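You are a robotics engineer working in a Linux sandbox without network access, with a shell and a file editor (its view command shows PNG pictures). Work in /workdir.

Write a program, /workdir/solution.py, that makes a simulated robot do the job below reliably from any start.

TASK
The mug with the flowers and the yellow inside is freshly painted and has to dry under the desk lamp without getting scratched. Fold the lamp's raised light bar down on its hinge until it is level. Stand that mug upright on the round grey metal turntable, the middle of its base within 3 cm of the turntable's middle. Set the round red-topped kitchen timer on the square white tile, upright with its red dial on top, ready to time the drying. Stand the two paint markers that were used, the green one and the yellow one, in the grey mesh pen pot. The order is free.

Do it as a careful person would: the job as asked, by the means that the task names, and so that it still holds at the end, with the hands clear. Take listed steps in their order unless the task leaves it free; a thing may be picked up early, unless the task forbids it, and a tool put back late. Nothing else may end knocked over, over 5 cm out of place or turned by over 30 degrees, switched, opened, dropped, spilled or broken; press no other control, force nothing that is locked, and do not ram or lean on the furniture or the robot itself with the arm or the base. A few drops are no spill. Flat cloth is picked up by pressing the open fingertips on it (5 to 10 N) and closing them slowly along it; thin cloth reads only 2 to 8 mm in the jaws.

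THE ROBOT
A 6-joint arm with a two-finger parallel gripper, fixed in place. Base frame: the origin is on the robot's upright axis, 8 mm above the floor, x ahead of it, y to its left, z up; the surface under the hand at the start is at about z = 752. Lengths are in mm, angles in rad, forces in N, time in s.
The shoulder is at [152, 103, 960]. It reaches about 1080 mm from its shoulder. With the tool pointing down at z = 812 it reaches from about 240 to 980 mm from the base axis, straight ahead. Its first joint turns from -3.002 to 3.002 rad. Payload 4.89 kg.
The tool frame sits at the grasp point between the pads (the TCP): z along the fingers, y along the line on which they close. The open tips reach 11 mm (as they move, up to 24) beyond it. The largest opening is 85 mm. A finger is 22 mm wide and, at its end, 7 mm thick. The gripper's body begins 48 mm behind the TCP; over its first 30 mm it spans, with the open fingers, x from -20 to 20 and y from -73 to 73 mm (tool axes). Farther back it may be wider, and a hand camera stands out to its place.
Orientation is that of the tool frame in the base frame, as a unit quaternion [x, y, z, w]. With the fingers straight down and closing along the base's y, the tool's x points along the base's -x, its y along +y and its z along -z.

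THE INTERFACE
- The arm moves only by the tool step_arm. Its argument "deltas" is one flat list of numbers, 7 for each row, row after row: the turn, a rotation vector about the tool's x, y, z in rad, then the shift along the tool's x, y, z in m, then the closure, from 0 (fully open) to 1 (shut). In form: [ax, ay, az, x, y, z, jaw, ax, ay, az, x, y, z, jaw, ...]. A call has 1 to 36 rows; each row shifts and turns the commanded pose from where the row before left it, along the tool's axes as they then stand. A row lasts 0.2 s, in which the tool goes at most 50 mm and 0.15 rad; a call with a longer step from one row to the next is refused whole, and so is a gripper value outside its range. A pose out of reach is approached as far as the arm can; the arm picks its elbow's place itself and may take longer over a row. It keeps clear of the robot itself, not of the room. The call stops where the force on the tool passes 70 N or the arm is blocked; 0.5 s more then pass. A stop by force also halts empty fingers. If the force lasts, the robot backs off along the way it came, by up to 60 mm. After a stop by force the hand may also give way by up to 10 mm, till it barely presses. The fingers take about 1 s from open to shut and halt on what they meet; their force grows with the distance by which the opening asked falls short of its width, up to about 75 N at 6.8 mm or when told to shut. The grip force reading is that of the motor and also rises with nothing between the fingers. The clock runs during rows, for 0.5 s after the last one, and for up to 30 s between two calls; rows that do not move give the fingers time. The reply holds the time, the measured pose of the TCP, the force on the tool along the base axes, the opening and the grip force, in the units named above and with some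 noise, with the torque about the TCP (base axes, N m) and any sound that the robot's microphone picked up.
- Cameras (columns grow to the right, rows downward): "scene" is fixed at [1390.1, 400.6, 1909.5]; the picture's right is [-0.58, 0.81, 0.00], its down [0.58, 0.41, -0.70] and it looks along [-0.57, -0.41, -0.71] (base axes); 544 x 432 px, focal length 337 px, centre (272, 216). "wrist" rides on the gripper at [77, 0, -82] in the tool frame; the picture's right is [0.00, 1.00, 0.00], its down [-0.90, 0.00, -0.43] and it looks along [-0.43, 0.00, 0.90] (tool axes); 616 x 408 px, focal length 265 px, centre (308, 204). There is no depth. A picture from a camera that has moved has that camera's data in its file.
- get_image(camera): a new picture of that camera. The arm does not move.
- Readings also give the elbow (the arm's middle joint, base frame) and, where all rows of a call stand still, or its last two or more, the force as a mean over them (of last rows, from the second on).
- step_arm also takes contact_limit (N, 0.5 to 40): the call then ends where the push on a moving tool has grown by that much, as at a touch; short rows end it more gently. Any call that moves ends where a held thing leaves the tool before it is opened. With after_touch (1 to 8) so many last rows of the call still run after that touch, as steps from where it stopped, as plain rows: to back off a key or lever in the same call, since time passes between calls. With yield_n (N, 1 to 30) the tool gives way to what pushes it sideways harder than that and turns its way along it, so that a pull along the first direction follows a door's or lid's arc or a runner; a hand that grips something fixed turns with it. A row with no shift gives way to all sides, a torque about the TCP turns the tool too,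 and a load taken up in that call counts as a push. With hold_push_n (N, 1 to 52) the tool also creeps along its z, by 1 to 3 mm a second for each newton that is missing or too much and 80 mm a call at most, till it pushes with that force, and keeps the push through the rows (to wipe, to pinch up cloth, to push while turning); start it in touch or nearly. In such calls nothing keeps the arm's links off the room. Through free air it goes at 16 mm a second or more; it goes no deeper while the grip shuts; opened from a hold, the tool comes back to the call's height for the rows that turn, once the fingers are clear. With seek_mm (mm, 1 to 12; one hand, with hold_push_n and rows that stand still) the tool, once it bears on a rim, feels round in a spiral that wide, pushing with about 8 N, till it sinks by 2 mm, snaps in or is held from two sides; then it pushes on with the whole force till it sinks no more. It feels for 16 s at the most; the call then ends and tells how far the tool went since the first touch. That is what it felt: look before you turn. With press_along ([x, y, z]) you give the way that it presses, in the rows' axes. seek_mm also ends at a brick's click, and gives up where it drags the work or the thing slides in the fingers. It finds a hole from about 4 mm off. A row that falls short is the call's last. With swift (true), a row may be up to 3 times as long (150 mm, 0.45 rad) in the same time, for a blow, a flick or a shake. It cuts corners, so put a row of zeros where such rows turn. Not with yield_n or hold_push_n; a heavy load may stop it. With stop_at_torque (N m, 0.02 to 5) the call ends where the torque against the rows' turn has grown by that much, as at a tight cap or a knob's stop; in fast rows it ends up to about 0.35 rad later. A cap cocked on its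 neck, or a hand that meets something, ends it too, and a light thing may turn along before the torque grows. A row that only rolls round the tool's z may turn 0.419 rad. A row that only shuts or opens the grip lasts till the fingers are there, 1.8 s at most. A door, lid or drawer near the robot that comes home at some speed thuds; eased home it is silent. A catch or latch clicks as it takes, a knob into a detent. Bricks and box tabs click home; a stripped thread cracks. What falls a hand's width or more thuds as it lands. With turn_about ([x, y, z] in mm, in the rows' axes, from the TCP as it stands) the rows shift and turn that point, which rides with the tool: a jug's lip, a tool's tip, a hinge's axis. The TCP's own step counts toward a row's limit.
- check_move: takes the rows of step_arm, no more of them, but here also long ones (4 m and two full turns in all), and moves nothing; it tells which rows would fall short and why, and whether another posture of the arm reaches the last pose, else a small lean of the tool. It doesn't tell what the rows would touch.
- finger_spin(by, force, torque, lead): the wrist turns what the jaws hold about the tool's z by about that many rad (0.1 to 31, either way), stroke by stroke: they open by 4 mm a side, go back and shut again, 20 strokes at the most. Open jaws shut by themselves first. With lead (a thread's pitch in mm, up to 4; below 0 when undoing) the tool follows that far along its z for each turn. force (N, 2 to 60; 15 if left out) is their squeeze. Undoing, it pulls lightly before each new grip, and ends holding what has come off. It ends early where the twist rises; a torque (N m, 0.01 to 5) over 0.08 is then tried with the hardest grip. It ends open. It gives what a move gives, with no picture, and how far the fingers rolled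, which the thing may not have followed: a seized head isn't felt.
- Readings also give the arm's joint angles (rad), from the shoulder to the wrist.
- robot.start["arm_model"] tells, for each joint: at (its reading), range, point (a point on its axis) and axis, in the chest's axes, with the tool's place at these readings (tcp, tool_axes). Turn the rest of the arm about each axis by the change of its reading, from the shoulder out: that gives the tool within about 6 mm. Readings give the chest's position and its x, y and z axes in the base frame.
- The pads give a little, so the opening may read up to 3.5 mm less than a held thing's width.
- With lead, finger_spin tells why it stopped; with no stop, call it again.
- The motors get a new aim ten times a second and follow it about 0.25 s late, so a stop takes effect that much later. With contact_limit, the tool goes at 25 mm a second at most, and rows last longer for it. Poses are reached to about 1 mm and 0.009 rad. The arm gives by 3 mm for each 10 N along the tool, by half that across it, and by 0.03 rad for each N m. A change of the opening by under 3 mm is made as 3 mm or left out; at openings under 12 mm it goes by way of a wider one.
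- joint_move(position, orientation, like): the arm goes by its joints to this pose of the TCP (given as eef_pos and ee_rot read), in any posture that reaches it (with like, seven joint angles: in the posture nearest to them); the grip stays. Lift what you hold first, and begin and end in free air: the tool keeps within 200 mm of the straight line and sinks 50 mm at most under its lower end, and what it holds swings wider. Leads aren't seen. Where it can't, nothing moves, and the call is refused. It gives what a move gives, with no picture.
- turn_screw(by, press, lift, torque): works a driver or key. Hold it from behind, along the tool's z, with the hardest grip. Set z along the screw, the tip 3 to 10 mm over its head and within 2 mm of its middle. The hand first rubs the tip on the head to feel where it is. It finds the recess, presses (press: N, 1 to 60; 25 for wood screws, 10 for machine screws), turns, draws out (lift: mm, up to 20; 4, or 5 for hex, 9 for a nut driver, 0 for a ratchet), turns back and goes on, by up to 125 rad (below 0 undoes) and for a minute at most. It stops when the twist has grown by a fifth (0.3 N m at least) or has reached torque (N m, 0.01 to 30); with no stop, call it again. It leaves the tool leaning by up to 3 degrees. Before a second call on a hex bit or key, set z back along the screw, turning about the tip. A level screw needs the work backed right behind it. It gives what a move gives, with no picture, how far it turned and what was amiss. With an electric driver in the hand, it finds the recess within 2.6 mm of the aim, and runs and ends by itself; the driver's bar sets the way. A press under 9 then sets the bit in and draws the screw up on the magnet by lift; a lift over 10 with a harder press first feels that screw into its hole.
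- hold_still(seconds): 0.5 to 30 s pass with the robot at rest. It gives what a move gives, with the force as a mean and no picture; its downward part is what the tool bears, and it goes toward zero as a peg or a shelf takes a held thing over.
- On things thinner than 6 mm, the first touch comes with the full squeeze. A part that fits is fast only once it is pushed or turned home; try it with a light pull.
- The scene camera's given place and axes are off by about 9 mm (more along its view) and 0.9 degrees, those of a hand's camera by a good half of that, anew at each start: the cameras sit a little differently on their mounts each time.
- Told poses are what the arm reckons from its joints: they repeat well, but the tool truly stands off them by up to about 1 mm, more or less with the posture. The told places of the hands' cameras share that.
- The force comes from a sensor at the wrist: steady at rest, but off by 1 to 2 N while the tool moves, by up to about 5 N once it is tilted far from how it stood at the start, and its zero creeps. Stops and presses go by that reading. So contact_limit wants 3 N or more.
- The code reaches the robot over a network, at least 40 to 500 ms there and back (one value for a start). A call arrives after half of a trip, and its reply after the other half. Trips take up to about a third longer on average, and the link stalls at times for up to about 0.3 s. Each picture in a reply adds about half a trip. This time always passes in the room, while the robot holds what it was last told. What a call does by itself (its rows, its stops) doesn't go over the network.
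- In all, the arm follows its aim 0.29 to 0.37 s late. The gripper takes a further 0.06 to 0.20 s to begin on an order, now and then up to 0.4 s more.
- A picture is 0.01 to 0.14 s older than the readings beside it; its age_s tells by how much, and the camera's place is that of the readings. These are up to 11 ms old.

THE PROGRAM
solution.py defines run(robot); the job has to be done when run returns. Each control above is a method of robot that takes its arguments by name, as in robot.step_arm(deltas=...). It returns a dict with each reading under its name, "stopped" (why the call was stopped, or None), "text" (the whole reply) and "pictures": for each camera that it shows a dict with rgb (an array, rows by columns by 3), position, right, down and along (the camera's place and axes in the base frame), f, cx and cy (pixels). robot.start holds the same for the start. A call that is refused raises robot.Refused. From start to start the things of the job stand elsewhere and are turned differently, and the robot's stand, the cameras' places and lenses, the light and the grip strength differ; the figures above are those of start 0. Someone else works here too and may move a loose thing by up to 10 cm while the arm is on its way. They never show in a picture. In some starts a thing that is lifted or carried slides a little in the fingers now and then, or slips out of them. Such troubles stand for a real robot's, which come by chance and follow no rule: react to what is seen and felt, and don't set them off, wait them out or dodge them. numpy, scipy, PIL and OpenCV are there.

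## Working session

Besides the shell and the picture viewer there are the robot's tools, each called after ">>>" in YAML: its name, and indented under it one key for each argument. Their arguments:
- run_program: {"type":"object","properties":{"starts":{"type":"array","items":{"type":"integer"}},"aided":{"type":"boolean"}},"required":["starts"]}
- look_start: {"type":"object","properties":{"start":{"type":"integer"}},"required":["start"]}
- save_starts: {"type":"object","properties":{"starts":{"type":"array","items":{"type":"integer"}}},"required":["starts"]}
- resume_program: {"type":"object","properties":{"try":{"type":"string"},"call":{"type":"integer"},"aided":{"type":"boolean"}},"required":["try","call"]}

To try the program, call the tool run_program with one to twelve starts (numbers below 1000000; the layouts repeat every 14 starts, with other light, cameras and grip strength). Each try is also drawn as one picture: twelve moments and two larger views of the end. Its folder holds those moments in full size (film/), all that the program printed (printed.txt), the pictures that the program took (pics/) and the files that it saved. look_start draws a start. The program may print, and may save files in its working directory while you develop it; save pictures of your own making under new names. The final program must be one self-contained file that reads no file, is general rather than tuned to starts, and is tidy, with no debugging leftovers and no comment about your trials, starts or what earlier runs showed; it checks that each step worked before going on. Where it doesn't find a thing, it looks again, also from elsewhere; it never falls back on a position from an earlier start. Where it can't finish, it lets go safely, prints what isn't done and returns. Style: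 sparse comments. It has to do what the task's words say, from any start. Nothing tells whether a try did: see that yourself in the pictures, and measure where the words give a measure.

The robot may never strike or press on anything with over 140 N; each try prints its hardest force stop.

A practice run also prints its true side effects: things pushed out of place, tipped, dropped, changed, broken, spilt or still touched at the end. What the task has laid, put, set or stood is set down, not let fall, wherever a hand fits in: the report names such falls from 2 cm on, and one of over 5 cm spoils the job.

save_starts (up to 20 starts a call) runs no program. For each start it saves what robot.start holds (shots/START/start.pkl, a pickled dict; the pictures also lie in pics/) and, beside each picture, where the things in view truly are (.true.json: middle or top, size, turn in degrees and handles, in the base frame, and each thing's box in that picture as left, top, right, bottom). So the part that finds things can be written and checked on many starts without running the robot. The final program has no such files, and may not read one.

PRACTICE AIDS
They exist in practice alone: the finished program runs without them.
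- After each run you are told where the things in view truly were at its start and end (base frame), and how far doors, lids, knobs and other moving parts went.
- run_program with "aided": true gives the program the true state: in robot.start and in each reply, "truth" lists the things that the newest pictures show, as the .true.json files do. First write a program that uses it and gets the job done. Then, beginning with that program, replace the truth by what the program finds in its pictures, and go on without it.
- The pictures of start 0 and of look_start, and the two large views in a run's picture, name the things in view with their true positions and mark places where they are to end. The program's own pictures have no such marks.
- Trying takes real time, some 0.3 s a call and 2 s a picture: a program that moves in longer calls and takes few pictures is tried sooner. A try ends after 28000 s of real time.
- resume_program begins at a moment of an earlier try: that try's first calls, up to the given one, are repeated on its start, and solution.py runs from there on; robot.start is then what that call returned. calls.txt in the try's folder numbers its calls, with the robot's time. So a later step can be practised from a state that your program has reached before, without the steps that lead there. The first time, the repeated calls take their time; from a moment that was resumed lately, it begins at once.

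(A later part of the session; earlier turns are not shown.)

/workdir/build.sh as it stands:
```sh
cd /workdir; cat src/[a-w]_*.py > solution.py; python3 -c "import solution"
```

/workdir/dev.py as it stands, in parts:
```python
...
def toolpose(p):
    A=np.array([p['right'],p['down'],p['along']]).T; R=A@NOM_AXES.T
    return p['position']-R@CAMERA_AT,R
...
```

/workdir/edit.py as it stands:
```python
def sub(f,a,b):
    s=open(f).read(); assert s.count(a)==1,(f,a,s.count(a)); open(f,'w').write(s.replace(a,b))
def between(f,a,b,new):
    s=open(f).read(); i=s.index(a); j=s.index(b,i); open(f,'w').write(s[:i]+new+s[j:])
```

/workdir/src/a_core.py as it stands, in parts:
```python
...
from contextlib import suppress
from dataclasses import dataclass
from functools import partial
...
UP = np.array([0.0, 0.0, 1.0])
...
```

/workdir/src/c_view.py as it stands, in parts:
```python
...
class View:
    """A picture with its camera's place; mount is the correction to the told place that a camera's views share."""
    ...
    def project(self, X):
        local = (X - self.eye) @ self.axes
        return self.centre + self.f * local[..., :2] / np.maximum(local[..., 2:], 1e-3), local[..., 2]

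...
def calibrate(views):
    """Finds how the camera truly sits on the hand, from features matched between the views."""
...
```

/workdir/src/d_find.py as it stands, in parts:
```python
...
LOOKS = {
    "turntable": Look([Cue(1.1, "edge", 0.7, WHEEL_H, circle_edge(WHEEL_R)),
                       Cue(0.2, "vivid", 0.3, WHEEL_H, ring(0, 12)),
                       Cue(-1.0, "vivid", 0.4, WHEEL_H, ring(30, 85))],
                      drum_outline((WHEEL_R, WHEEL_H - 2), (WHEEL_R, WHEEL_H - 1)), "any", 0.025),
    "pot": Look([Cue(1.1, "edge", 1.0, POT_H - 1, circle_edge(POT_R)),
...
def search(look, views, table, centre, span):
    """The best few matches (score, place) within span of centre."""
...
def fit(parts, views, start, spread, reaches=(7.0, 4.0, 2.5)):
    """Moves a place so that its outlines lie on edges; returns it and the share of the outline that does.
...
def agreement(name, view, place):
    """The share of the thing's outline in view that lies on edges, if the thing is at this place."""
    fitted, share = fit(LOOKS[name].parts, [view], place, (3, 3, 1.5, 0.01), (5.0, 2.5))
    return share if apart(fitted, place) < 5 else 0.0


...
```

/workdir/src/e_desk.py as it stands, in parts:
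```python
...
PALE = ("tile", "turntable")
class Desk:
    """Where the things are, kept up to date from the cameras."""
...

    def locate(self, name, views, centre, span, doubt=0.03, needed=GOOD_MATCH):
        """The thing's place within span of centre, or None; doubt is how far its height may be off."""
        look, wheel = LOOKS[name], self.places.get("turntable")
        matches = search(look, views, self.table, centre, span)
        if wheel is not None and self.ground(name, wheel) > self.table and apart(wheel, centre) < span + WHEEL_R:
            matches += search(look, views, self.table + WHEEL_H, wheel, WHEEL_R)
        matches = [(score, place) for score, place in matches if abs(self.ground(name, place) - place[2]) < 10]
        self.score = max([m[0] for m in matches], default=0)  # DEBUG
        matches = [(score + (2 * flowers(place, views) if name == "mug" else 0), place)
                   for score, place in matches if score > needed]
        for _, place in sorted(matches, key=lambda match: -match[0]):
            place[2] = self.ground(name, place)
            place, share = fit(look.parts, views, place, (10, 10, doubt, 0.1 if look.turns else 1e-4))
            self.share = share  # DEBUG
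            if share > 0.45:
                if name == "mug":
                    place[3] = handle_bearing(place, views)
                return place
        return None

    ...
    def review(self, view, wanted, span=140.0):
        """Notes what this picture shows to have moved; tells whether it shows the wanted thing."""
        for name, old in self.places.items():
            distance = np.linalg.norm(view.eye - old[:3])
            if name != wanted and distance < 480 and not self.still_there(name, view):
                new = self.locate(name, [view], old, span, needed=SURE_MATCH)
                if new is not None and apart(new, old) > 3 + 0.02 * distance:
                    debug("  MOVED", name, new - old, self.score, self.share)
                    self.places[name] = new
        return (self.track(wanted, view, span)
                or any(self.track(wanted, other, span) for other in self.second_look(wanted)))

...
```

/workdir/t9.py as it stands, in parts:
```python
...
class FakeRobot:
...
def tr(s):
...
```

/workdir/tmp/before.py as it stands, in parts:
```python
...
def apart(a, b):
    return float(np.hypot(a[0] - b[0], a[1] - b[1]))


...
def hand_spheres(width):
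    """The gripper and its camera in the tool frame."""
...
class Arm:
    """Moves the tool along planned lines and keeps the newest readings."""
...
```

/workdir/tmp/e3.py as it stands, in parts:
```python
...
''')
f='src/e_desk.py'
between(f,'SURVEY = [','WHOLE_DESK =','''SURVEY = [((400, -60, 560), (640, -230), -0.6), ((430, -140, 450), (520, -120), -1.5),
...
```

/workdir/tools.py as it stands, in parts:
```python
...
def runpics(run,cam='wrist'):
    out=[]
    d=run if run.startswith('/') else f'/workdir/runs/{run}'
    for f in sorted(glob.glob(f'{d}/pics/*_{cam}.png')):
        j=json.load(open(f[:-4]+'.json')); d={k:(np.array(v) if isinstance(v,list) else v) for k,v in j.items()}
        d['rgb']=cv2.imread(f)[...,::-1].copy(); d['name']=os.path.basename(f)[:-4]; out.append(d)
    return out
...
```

View /workdir/tmp/a.png

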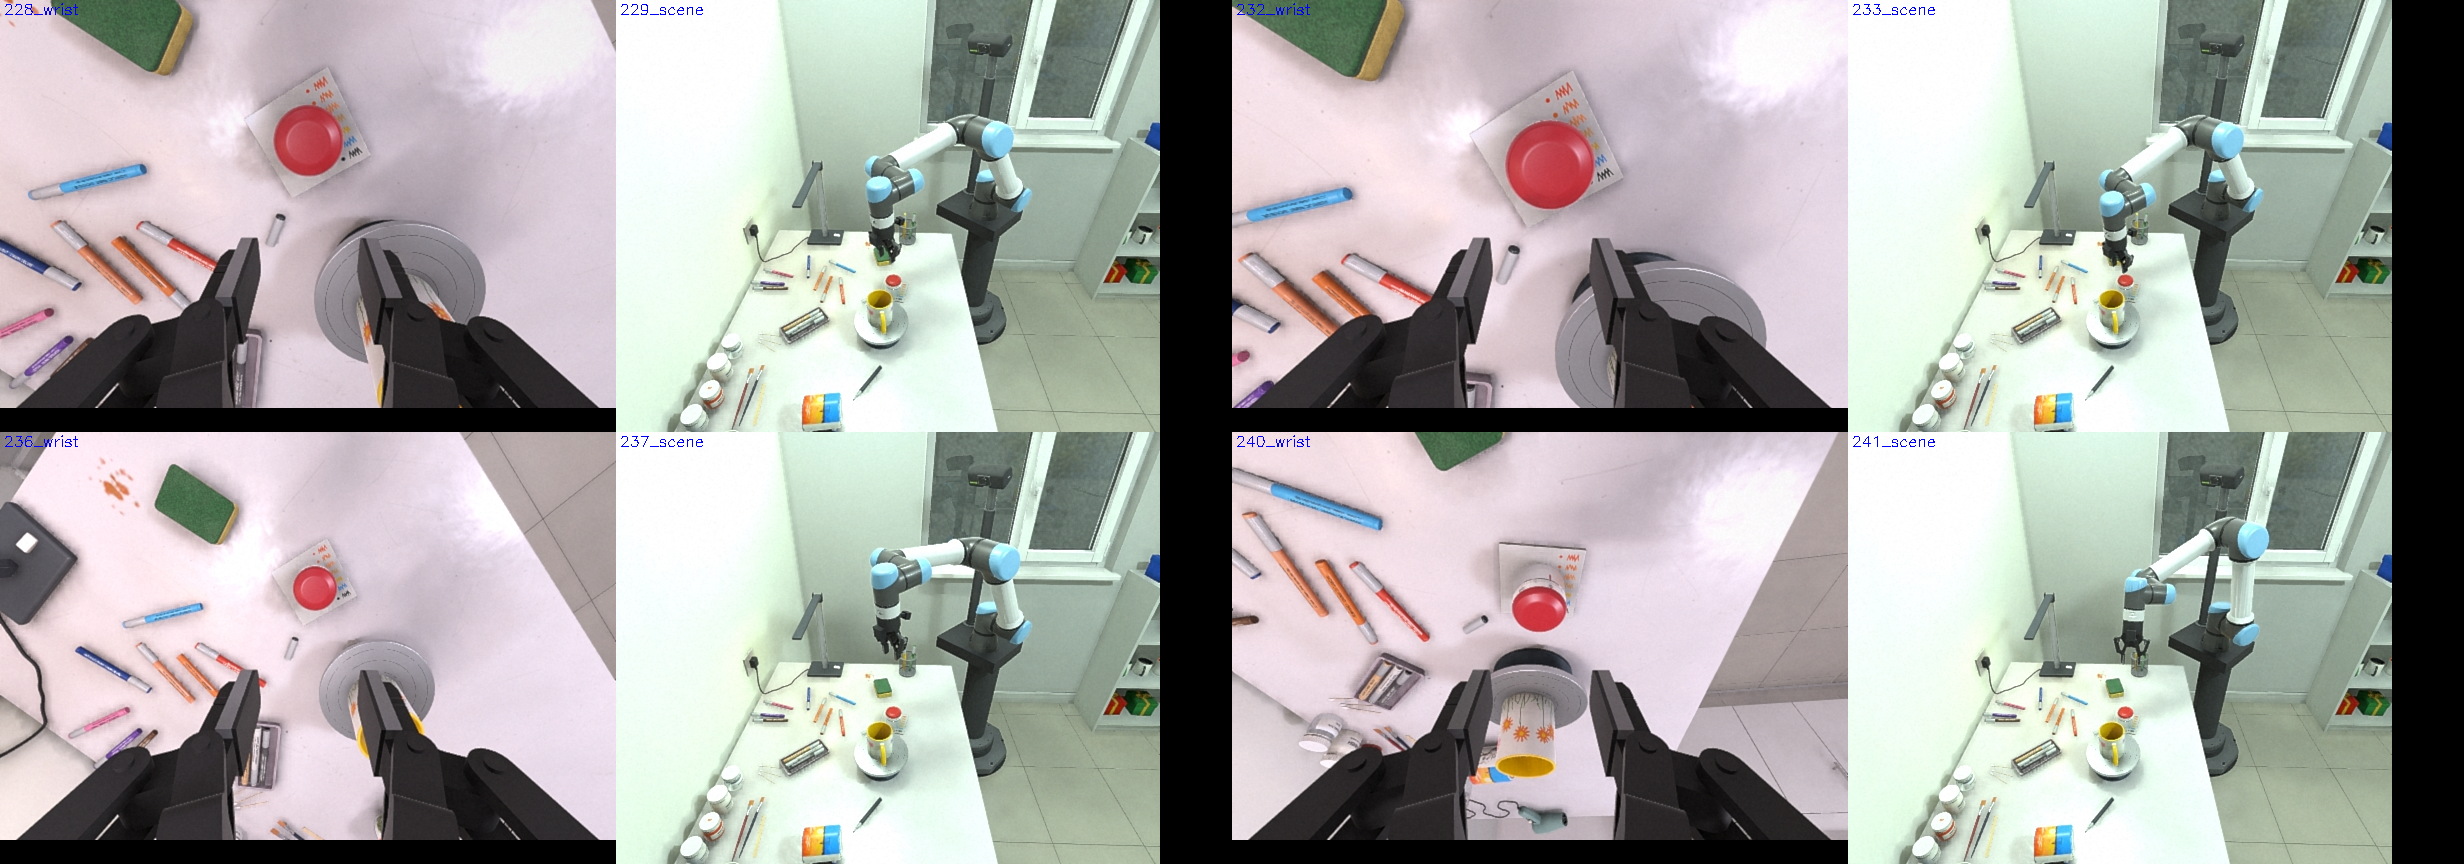

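```bash
cd /workdir && cat > t20.py <<'E'
from t9 import *
import dev; dev.debug=lambda *a: None
P=runpics('/workdir/data/r034_1008'); mount=np.zeros(6)
V=[View(p,mount,toolpose(p),hand_spheres(85)) for p in P[:8]]; print(calibrate(V))
place=np.array([743,37,752,np.radians(32)])
place,sh=fit(LOOKS['tile'].parts,V,place,(10,10,.03,.1)); print(place,sh)
for p in P:
    v=View(p,mount,toolpose(p),hand_spheres(45))
    d=np.linalg.norm(v.eye-place[:3])
    if d<480 and int(p['name'][:3])<250:
        out=[]
        for ch in ('light','any','shade'):
            LOOKS['tile'].channel=ch
            f,s=fit(LOOKS['tile'].parts,[v],place,(3,3,1.5,.01),(5,2.5)); out.append(f'{ch} {s:.2f} {apart(f,place):.1f}')
        if 'any 0.00' not in out[1]: print(p['name'],round(d),' | '.join(out))
E
python3 t20.py
```

```text
True
[741.54906571  37.56092538 751.99895281   0.5636271 ] 0.8909657320872274
043_wrist 239 light 1.00 0.4 | any 1.00 0.4 | shade 0.92 0.1
047_wrist 450 light 1.00 0.2 | any 1.00 0.2 | shade 0.83 5.4
062_wrist 171 light 0.86 0.9 | any 0.86 0.8 | shade 0.66 2.3
067_wrist 134 light 0.82 0.9 | any 0.82 0.9 | shade 0.74 1.4
073_wrist 296 light 1.00 0.6 | any 0.98 0.6 | shade 0.83 0.1
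077_wrist 383 light 0.88 1.0 | any 0.92 1.0 | shade 0.92 2.9
106_wrist 410 light 1.00 1.3 | any 0.96 1.2 | shade 0.76 2.8
109_wrist 478 light 0.71 0.5 | any 0.76 0.5 | shade 0.87 4.4
113_wrist 329 light 0.82 0.8 | any 0.88 0.4 | shade 0.72 3.9
118_wrist 373 light 0.60 2.6 | any 0.90 5.5 | shade 0.95 1.9
121_wrist 372 light 0.00 2.7 | any 0.95 5.3 | shade 0.81 11.5
141_wrist 479 light 0.78 0.6 | any 0.82 0.4 | shade 0.89 5.1
155_wrist 478 light 0.62 0.7 | any 0.79 0.6 | shade 0.87 4.2
158_wrist 302 light 0.76 1.1 | any 0.76 1.3 | shade 0.59 3.5
162_wrist 356 light 0.48 10.9 | any 0.57 4.0 | shade 0.67 1.2
167_wrist 341 light 0.45 11.7 | any 0.69 1.1 | shade 0.76 10.7
182_wrist 478 light 0.64 1.0 | any 0.86 0.6 | shade 0.90 3.4
228_wrist 296 light 0.98 0.6 | any 0.96 0.6 | shade 0.73 0.1
232_wrist 240 light 0.96 0.7 | any 0.94 0.5 | shade 0.73 0.5
236_wrist 431 light 0.90 0.6 | any 0.92 0.5 | shade 0.54 4.7
240_wrist 346 light 0.67 0.8 | any 0.77 0.5 | shade 0.75 7.6
244_wrist 342 light 0.73 1.7 | any 0.75 1.5 | shade 0.67 6.0
```

```bash
cd /workdir && cat > tmp/e4.py <<'E'
import sys; sys.path.insert(0,'/workdir')
from edit import *
sub('src/a_core.py','from dataclasses import dataclass','from dataclasses import dataclass, replace')
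f='src/e_desk.py'
sub(f,'''        matches = search(look, views, self.table, centre, span)
''','''        if name in PALE and self.laden(name):
            look = replace(look, cues=[cue for cue in look.cues if cue.weight > 0])
        matches = search(look, views, self.table, centre, span)
''')
sub(f,'''    def locate(self''','''    def laden(self, support):
        loads = [self.places[name] for name in ("mug", "timer") if name in self.places]
        return support in self.places and any(apart(load, self.places[support]) < 50 for load in loads)

    def locate(self''')
sub(f,'''if new is not None and apart(new, old) > 3 + 0.02 * distance:''','''if new is not None and apart(new, old) > 3 + 0.02 * distance and agreement(name, view, new) > 0.7:''')
E
python3 tmp/e4.py; cat > t21.py <<'E'
# replay: false moves, and refinding a laden support from a wrong stored place
from t9 import *
import dev,sys,re; dev.debug=lambda *a: None
dirs=sorted(glob.glob('data/r03[34]_*'))[int(sys.argv[1])::2]
for d in dirs:
    P=runpics('/workdir/'+d); r=FakeRobot(0); D=Desk(r,Arm(r)); mount=D.mounts['wrist']
    V=[View(p,mount,toolpose(p),hand_spheres(85)) for p in P[:8]]; calibrate(V)
    s=int(d.split('_')[-1]); zt,t=tr(s%14); D.table=zt
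    out=[]
    for sup,load_ in (('tile','timer'),('turntable','mug')):
        true=t[sup]; cands=[]
        for p in P[len(P)//2:]:
            e=p['position']-true[:3]
            if np.hypot(*e[:2])<0.5*e[2] and e[2]<440:
                v=View(p,mount,toolpose(p),hand_spheres(45)); sp,_=v.project(true[:3]+UP*60)
                if abs(sp[0]-308)<40 and abs(sp[1]-150)<60: cands.append(v)
        v=cands[-1] if cands else None
        if v is None: out.append('-'); continue
        D.places={sup:true+[9,-9,0,0],load_:true.copy()}; D.share=0
        new=D.locate(sup,[v],D.places[sup],300)
        out.append(f'{sup} {D.score:.2f}/{D.share:.2f} '+('NONE' if new is None else f'{apart(new,true):.1f}'))
    print(s,' | '.join(out),flush=True)
E
export OMP_NUM_THREADS=1; (timeout 560 python3 t21.py 0 > tmp/o1.txt 2>&1 &  timeout 560 python3 t21.py 1 > tmp/o2.txt 2>&1; wait); cat tmp/o1.txt tmp/o2.txt | sort -n | cut -c1-130; grep -n "left the tool" runs/034_start1009/calls.txt runs/034_start1000/calls.txt | cut -c1-260; head -c 600 runs/034_start1009/calls.txt
```

```text
62 tile 0.87/1.00 1.3 | turntable 1.02/0.96 0.7
82 tile 0.78/0.81 1.4 | turntable 0.64/0.00 NONE
200 tile 0.99/0.94 0.7 | turntable 0.97/0.79 0.9
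201 tile 0.99/0.98 0.6 | turntable 0.96/0.92 0.6
202 tile 1.15/0.98 0.7 | turntable 1.06/0.94 0.2
203 tile 1.09/1.00 0.3 | turntable 1.00/0.94 0.3
204 tile 1.10/1.00 0.6 | turntable 1.08/0.98 1.0
205 tile 0.80/0.25 NONE | turntable 1.01/0.94 0.5
206 tile 0.92/0.43 NONE | turntable 0.98/0.98 0.8
207 tile 0.80/0.50 200.2 | turntable 1.01/0.96 1.0
208 tile 0.87/0.94 1.5 | turntable 1.05/0.96 0.9
209 tile 1.15/1.00 0.2 | turntable 1.06/0.98 0.8
1000 tile 0.89/0.25 NONE | turntable 1.05/0.94 0.1
1001 tile 1.05/1.00 1.8 | turntable 1.07/0.96 1.8
1002 tile 0.94/1.00 0.7 | turntable 1.07/0.98 0.7
1003 tile 0.91/0.58 186.4 | turntable 1.06/1.00 0.8
1004 tile 1.14/1.00 0.1 | turntable 1.07/0.94 0.8
1005 tile 0.81/0.48 241.2 | turntable 1.00/0.96 1.2
1006 tile 0.88/1.00 1.1 | turntable 0.93/0.88 1.1
1007 tile 1.05/1.00 0.8 | turntable 1.04/0.96 1.0
1008 tile 0.89/0.92 1.8 | turntable 1.03/0.94 0.8
1009 tile 0.90/0.41 NONE | turntable 1.06/1.00 2.3
1010 tile 0.86/0.85 314.8 | turntable 1.02/0.98 0.6
1011 tile 1.09/1.00 1.3 | turntable 1.03/0.96 1.4
1 0.2 s check_move
2 2.6 s step_arm
3 2.7 s get_image
4 2.9 s check_move
5 5.7 s step_arm
6 5.8 s get_image
7 5.9 s check_move
8 9.8 s step_arm
9 9.8 s get_image
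10 10.0 s check_move
11 12.9 s step_arm
12 12.9 s get_image
13 13.1 s check_move
14 17.3 s step_arm
15 17.4 s get_image
16 17.5 s check_move
17 22.6 s step_arm
18 22.6 s get_image
19 22.8 s check_move
20 26.1 s step_arm
21 26.1 s get_image
22 50.0 s check_move
23 54.7 s step_arm
24 54.7 s get_image
25 55.7 s check_move
26 58.3 s step_arm
27 58.4 s get_image
28 58.5 s check_move
29 60.8 s step_arm
30 60.9 s get_image
31 61.1 s check_mo
```

```bash
cd /workdir && python3 - <<'E'
from edit import *
sub('src/e_desk.py','''        if name in PALE and self.laden(name):
            look = replace(look, cues=[cue for cue in look.cues if cue.weight > 0])
''','''        if name in PALE and self.laden(name):  # the load's colours must not count against it
            look, span = replace(look, cues=[cue for cue in look.cues if cue.weight > 0]), 30.0
''')
sub('t21.py','''        v=cands[-1] if cands else None
        if v is None: out.append('-'); continue
        D.places={sup:true+[9,-9,0,0],load_:true.copy()}; D.share=0
        new=D.locate(sup,[v],D.places[sup],300)
        out.append(''','''        for v in cands[-3:]:
          D.places={sup:true+[9,-9,0,0],load_:true.copy()}; D.share=0
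          new=D.locate(sup,[v],D.places[sup],300)
          out.append(''')
sub('t21.py',"{sup} {D","{sup[:2]} {D")
E
export OMP_NUM_THREADS=1; (timeout 560 python3 t21.py 0 > tmp/o1.txt 2>&1 &  timeout 560 python3 t21.py 1 > tmp/o2.txt 2>&1; wait); cat tmp/o1.txt tmp/o2.txt | sort -n | cut -c1-130
```

```text
62 ti 0.87/1.00 1.3 | tu 1.02/0.96 0.7
82 ti 0.78/0.81 1.4 | tu 0.64/0.00 NONE
200 ti 0.99/0.94 0.7 | tu 0.97/0.79 0.9
201 ti 0.99/0.98 0.6 | tu 0.96/0.92 0.6
202 ti 0.89/0.17 NONE | tu 1.06/0.94 0.2
203 ti 1.09/1.00 0.3 | tu 1.00/0.94 0.3
204 ti 1.10/1.00 0.6 | tu 1.08/0.98 1.0
205 ti 0.80/0.25 NONE | tu 1.01/0.94 0.5
206 ti 0.85/1.00 0.5 | tu 0.98/0.98 0.8
207 ti 0.80/0.15 NONE | tu 1.01/0.96 1.0
208 ti 0.87/0.94 1.5 | tu 1.05/0.96 0.9
209 ti 1.15/1.00 0.2 | tu 1.06/0.98 0.8
1000 ti 0.89/0.25 NONE | tu 1.05/0.94 0.1
1001 ti 1.05/1.00 1.8 | tu 1.07/0.96 1.8
1002 ti 0.94/1.00 0.7 | tu 1.07/0.98 0.7
1003 ti 0.91/0.25 NONE | tu 1.06/1.00 0.8
1004 ti 1.14/1.00 0.1 | tu 1.07/0.94 0.8
1005 ti 0.81/0.21 NONE | tu 1.00/0.96 1.2
1006 ti 0.88/1.00 1.1 | tu 0.93/0.88 1.1
1007 ti 1.05/1.00 0.8 | tu 1.04/0.96 1.0
1008 ti 0.83/0.00 NONE | ti 0.91/0.94 1.3 | ti 0.89/0.92 1.8 | tu 1.03/0.94 0.8
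1009 ti 0.91/0.31 NONE | tu 1.06/1.00 2.3
1010 ti 0.74/0.00 NONE | tu 1.02/0.98 0.6
1011 ti 1.09/1.00 1.3 | tu 1.03/0.96 1.4
```

```bash
cd /workdir && python3 - <<'E'
from edit import *
sub('src/e_desk.py','''  # the load's colours must not count against it
            look, span = replace(look, cues=[cue for cue in look.cues if cue.weight > 0]), 30.0
''','''  # only its edge shows beside the load
            look, span = replace(look, cues=[replace(look.cues[0], weight=1.1)]), 30.0
''')
E
export OMP_NUM_THREADS=1; (timeout 560 python3 t21.py 0 > tmp/o1.txt 2>&1 &  timeout 560 python3 t21.py 1 > tmp/o2.txt 2>&1; wait); cat tmp/o1.txt tmp/o2.txt | sort -n | cut -c1-130; python3 - <<'E'
from tools import *
im=cv2.imread('runs/034_start1009/film.png'); print(im.shape)
E
```

```text
62 ti 0.55/0.00 NONE | tu 0.82/0.96 0.7
82 ti 0.48/0.00 NONE | tu 0.45/0.00 NONE
200 ti 0.68/0.00 NONE | tu 0.77/0.79 0.9
201 ti 0.66/0.00 NONE | tu 0.76/0.92 0.6
202 ti 0.51/0.00 NONE | tu 0.86/0.94 0.2
203 ti 0.77/1.00 0.3 | tu 0.81/0.94 0.3
204 ti 0.79/1.00 0.6 | tu 0.88/0.98 1.0
205 ti 0.57/0.00 NONE | tu 0.82/0.94 0.5
206 ti 0.76/1.00 0.5 | tu 0.79/0.98 0.8
207 ti 0.68/0.00 NONE | tu 0.82/0.96 1.0
208 ti 0.58/0.00 NONE | tu 0.86/0.96 0.9
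209 ti 0.79/1.00 0.2 | tu 0.86/0.98 0.8
1000 ti 0.56/0.00 NONE | tu 0.86/0.94 0.1
1001 ti 0.78/1.00 1.8 | tu 0.87/0.96 1.8
1002 ti 0.74/0.00 NONE | tu 0.87/0.98 0.7
1003 ti 0.59/0.00 NONE | tu 0.86/1.00 0.8
1004 ti 0.86/1.00 0.1 | tu 0.87/0.94 0.8
1005 ti 0.66/0.00 NONE | tu 0.80/0.96 1.2
1006 ti 0.57/0.00 NONE | tu 0.73/0.00 NONE
1007 ti 0.73/0.00 NONE | tu 0.85/0.96 1.0
1008 ti 0.59/0.00 NONE | ti 0.64/0.00 NONE | ti 0.62/0.00 NONE | tu 0.84/0.94 0.8
1009 ti 0.57/0.00 NONE | tu 0.86/1.00 2.3
1010 ti 0.61/0.00 NONE | tu 0.82/0.98 0.6
1011 ti 0.55/0.00 NONE | tu 0.83/0.96 1.4
(1000, 1280, 3)
```

View /workdir/runs/034_start1009/film.png

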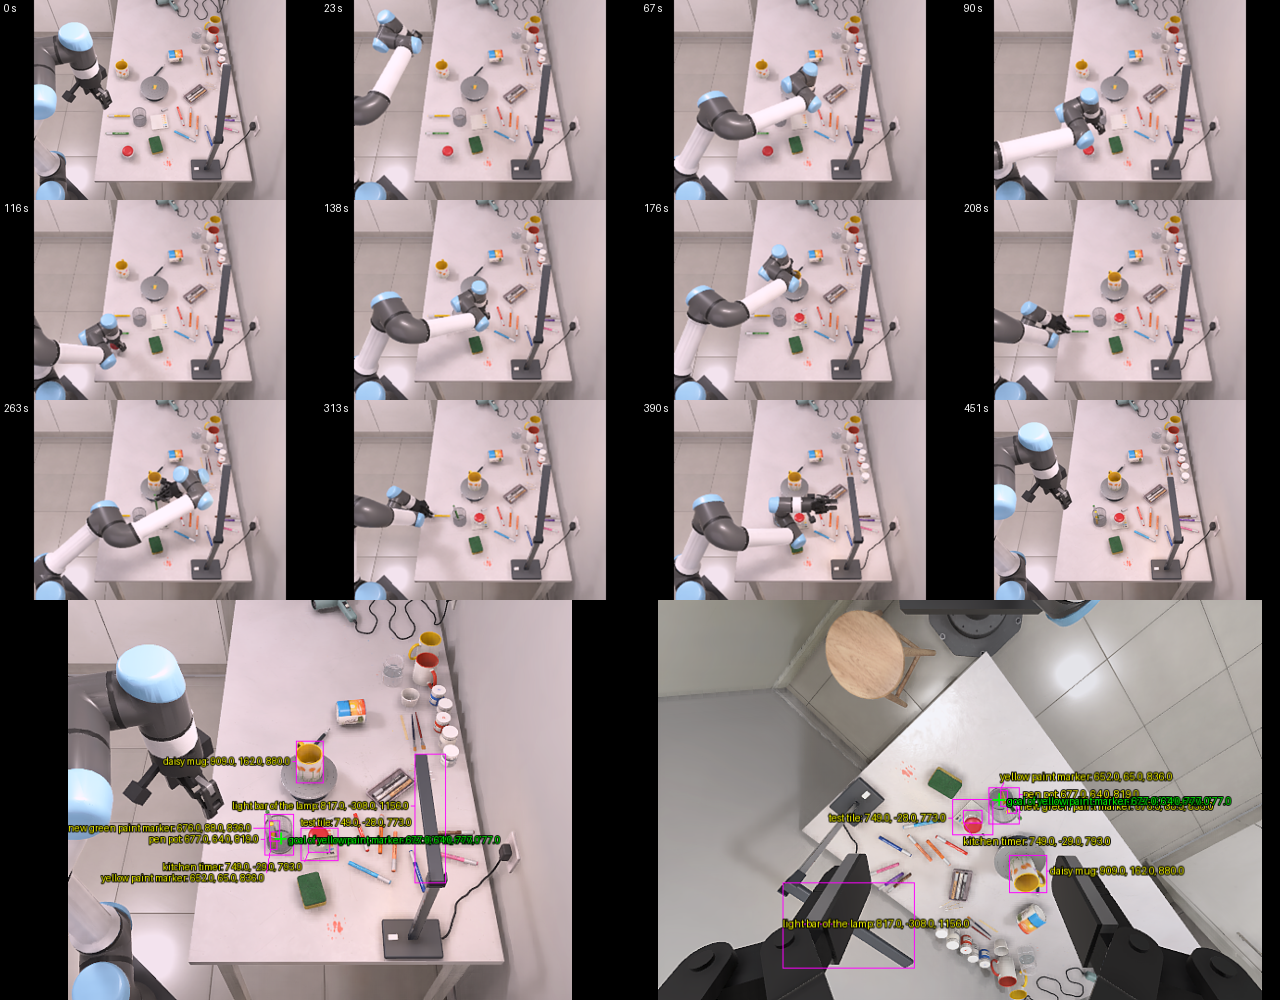

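```bash
cd /workdir && sed -i 's/replace(look.cues\[0\], weight=1.1)/replace(look.cues[0], weight=1.8)/' src/e_desk.py
export OMP_NUM_THREADS=1; (timeout 560 python3 t21.py 0 > tmp/o1.txt 2>&1 &  timeout 560 python3 t21.py 1 > tmp/o2.txt 2>&1; wait); cat tmp/o1.txt tmp/o2.txt | sort -n | cut -c1-130; bash build.sh
```

```text
62 ti 0.90/1.00 1.3 | tu 1.35/0.96 0.7
82 ti 0.79/0.79 1.4 | tu 0.73/0.00 NONE
200 ti 1.12/0.96 0.7 | tu 1.26/0.79 0.9
201 ti 1.09/0.98 0.6 | tu 1.25/0.92 0.6
202 ti 0.83/0.46 22.0 | tu 1.41/0.94 0.2
203 ti 1.26/1.00 0.3 | tu 1.32/0.94 0.3
204 ti 1.29/1.00 0.6 | tu 1.44/0.98 1.0
205 ti 0.93/0.98 0.7 | tu 1.34/0.94 0.5
206 ti 1.24/1.00 0.5 | tu 1.29/0.98 0.8
207 ti 1.11/1.00 0.6 | tu 1.34/0.96 1.0
208 ti 0.95/0.46 22.9 | tu 1.40/0.96 0.9
209 ti 1.30/1.00 0.2 | tu 1.41/0.98 0.8
1000 ti 0.92/1.00 0.5 | tu 1.40/0.94 0.1
1001 ti 1.28/1.00 1.8 | tu 1.42/0.96 1.8
1002 ti 1.21/1.00 0.7 | tu 1.43/0.98 0.7
1003 ti 0.96/1.00 0.6 | tu 1.41/1.00 0.8
1004 ti 1.40/1.00 0.1 | tu 1.43/0.94 0.8
1005 ti 1.08/1.00 0.5 | tu 1.31/0.96 1.2
1006 ti 0.94/0.48 23.5 | tu 1.20/0.88 1.1
1007 ti 1.19/1.00 0.8 | tu 1.38/0.96 1.0
1008 ti 0.96/0.98 1.2 | ti 1.04/0.94 1.3 | ti 1.01/0.94 1.8 | tu 1.37/0.94 0.8
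1009 ti 0.93/1.00 1.8 | tu 1.41/1.00 2.3
1010 ti 1.00/0.98 0.8 | tu 1.35/0.98 0.6
1011 ti 0.89/0.12 NONE | tu 1.36/0.96 1.4
```

```bash
cd /workdir && python3 - <<'E'
from edit import *
f='src/e_desk.py'
sub(f,'''        look, wheel = LOOKS[name], self.places.get("turntable")
        if name in PALE and self.laden(name):  # only''','''        look, wheel, laden = LOOKS[name], self.places.get("turntable"), self.laden(name)
        if laden:  # only''')
sub(f,'if share > 0.45:','if share > (0.7 if laden else 0.45):')
between(f,'    def laden(self','    def locate(','''    def laden(self, name):
        loads = [self.places[load] for load in ("mug", "timer") if load in self.places]
        return name in PALE and name in self.places and any(apart(load, self.places[name]) < 50 for load in loads)

''')
E
bash build.sh; sed -n '/def laden/,/def still_there/p' solution.py
```

```text
    def laden(self, name):
        loads = [self.places[load] for load in ("mug", "timer") if load in self.places]
        return name in PALE and name in self.places and any(apart(load, self.places[name]) < 50 for load in loads)

    def locate(self, name, views, centre, span, doubt=0.03, needed=GOOD_MATCH):
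        """The thing's place within span of centre, or None; doubt is how far its height may be off."""
        look, wheel, laden = LOOKS[name], self.places.get("turntable"), self.laden(name)
        if laden:  # only its edge shows beside the load
            look, span = replace(look, cues=[replace(look.cues[0], weight=1.8)]), 30.0
        matches = search(look, views, self.table, centre, span)
        if wheel is not None and self.ground(name, wheel) > self.table and apart(wheel, centre) < span + WHEEL_R:
            matches += search(look, views, self.table + WHEEL_H, wheel, WHEEL_R)
        matches = [(score, place) for score, place in matches if abs(self.ground(name, place) - place[2]) < 10]
        self.score = max([m[0] for m in matches], default=0)  # DEBUG
        matches = [(score + (2 * flowers(place, views) if name == "mug" else 0), place)
                   for score, place in matches if score > needed]
        for _, place in sorted(matches, key=lambda match: -match[0]):
            place[2] = self.ground(name, place)
            place, share = fit(look.parts, views, place, (10, 10, doubt, 0.1 if look.turns else 1e-4))
            self.share = share  # DEBUG
            if share > (0.7 if laden else 0.45):
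                if name == "mug":
                    place[3] = handle_bearing(place, views)
                return place
        return None

    def still_there(self, name, view):
```

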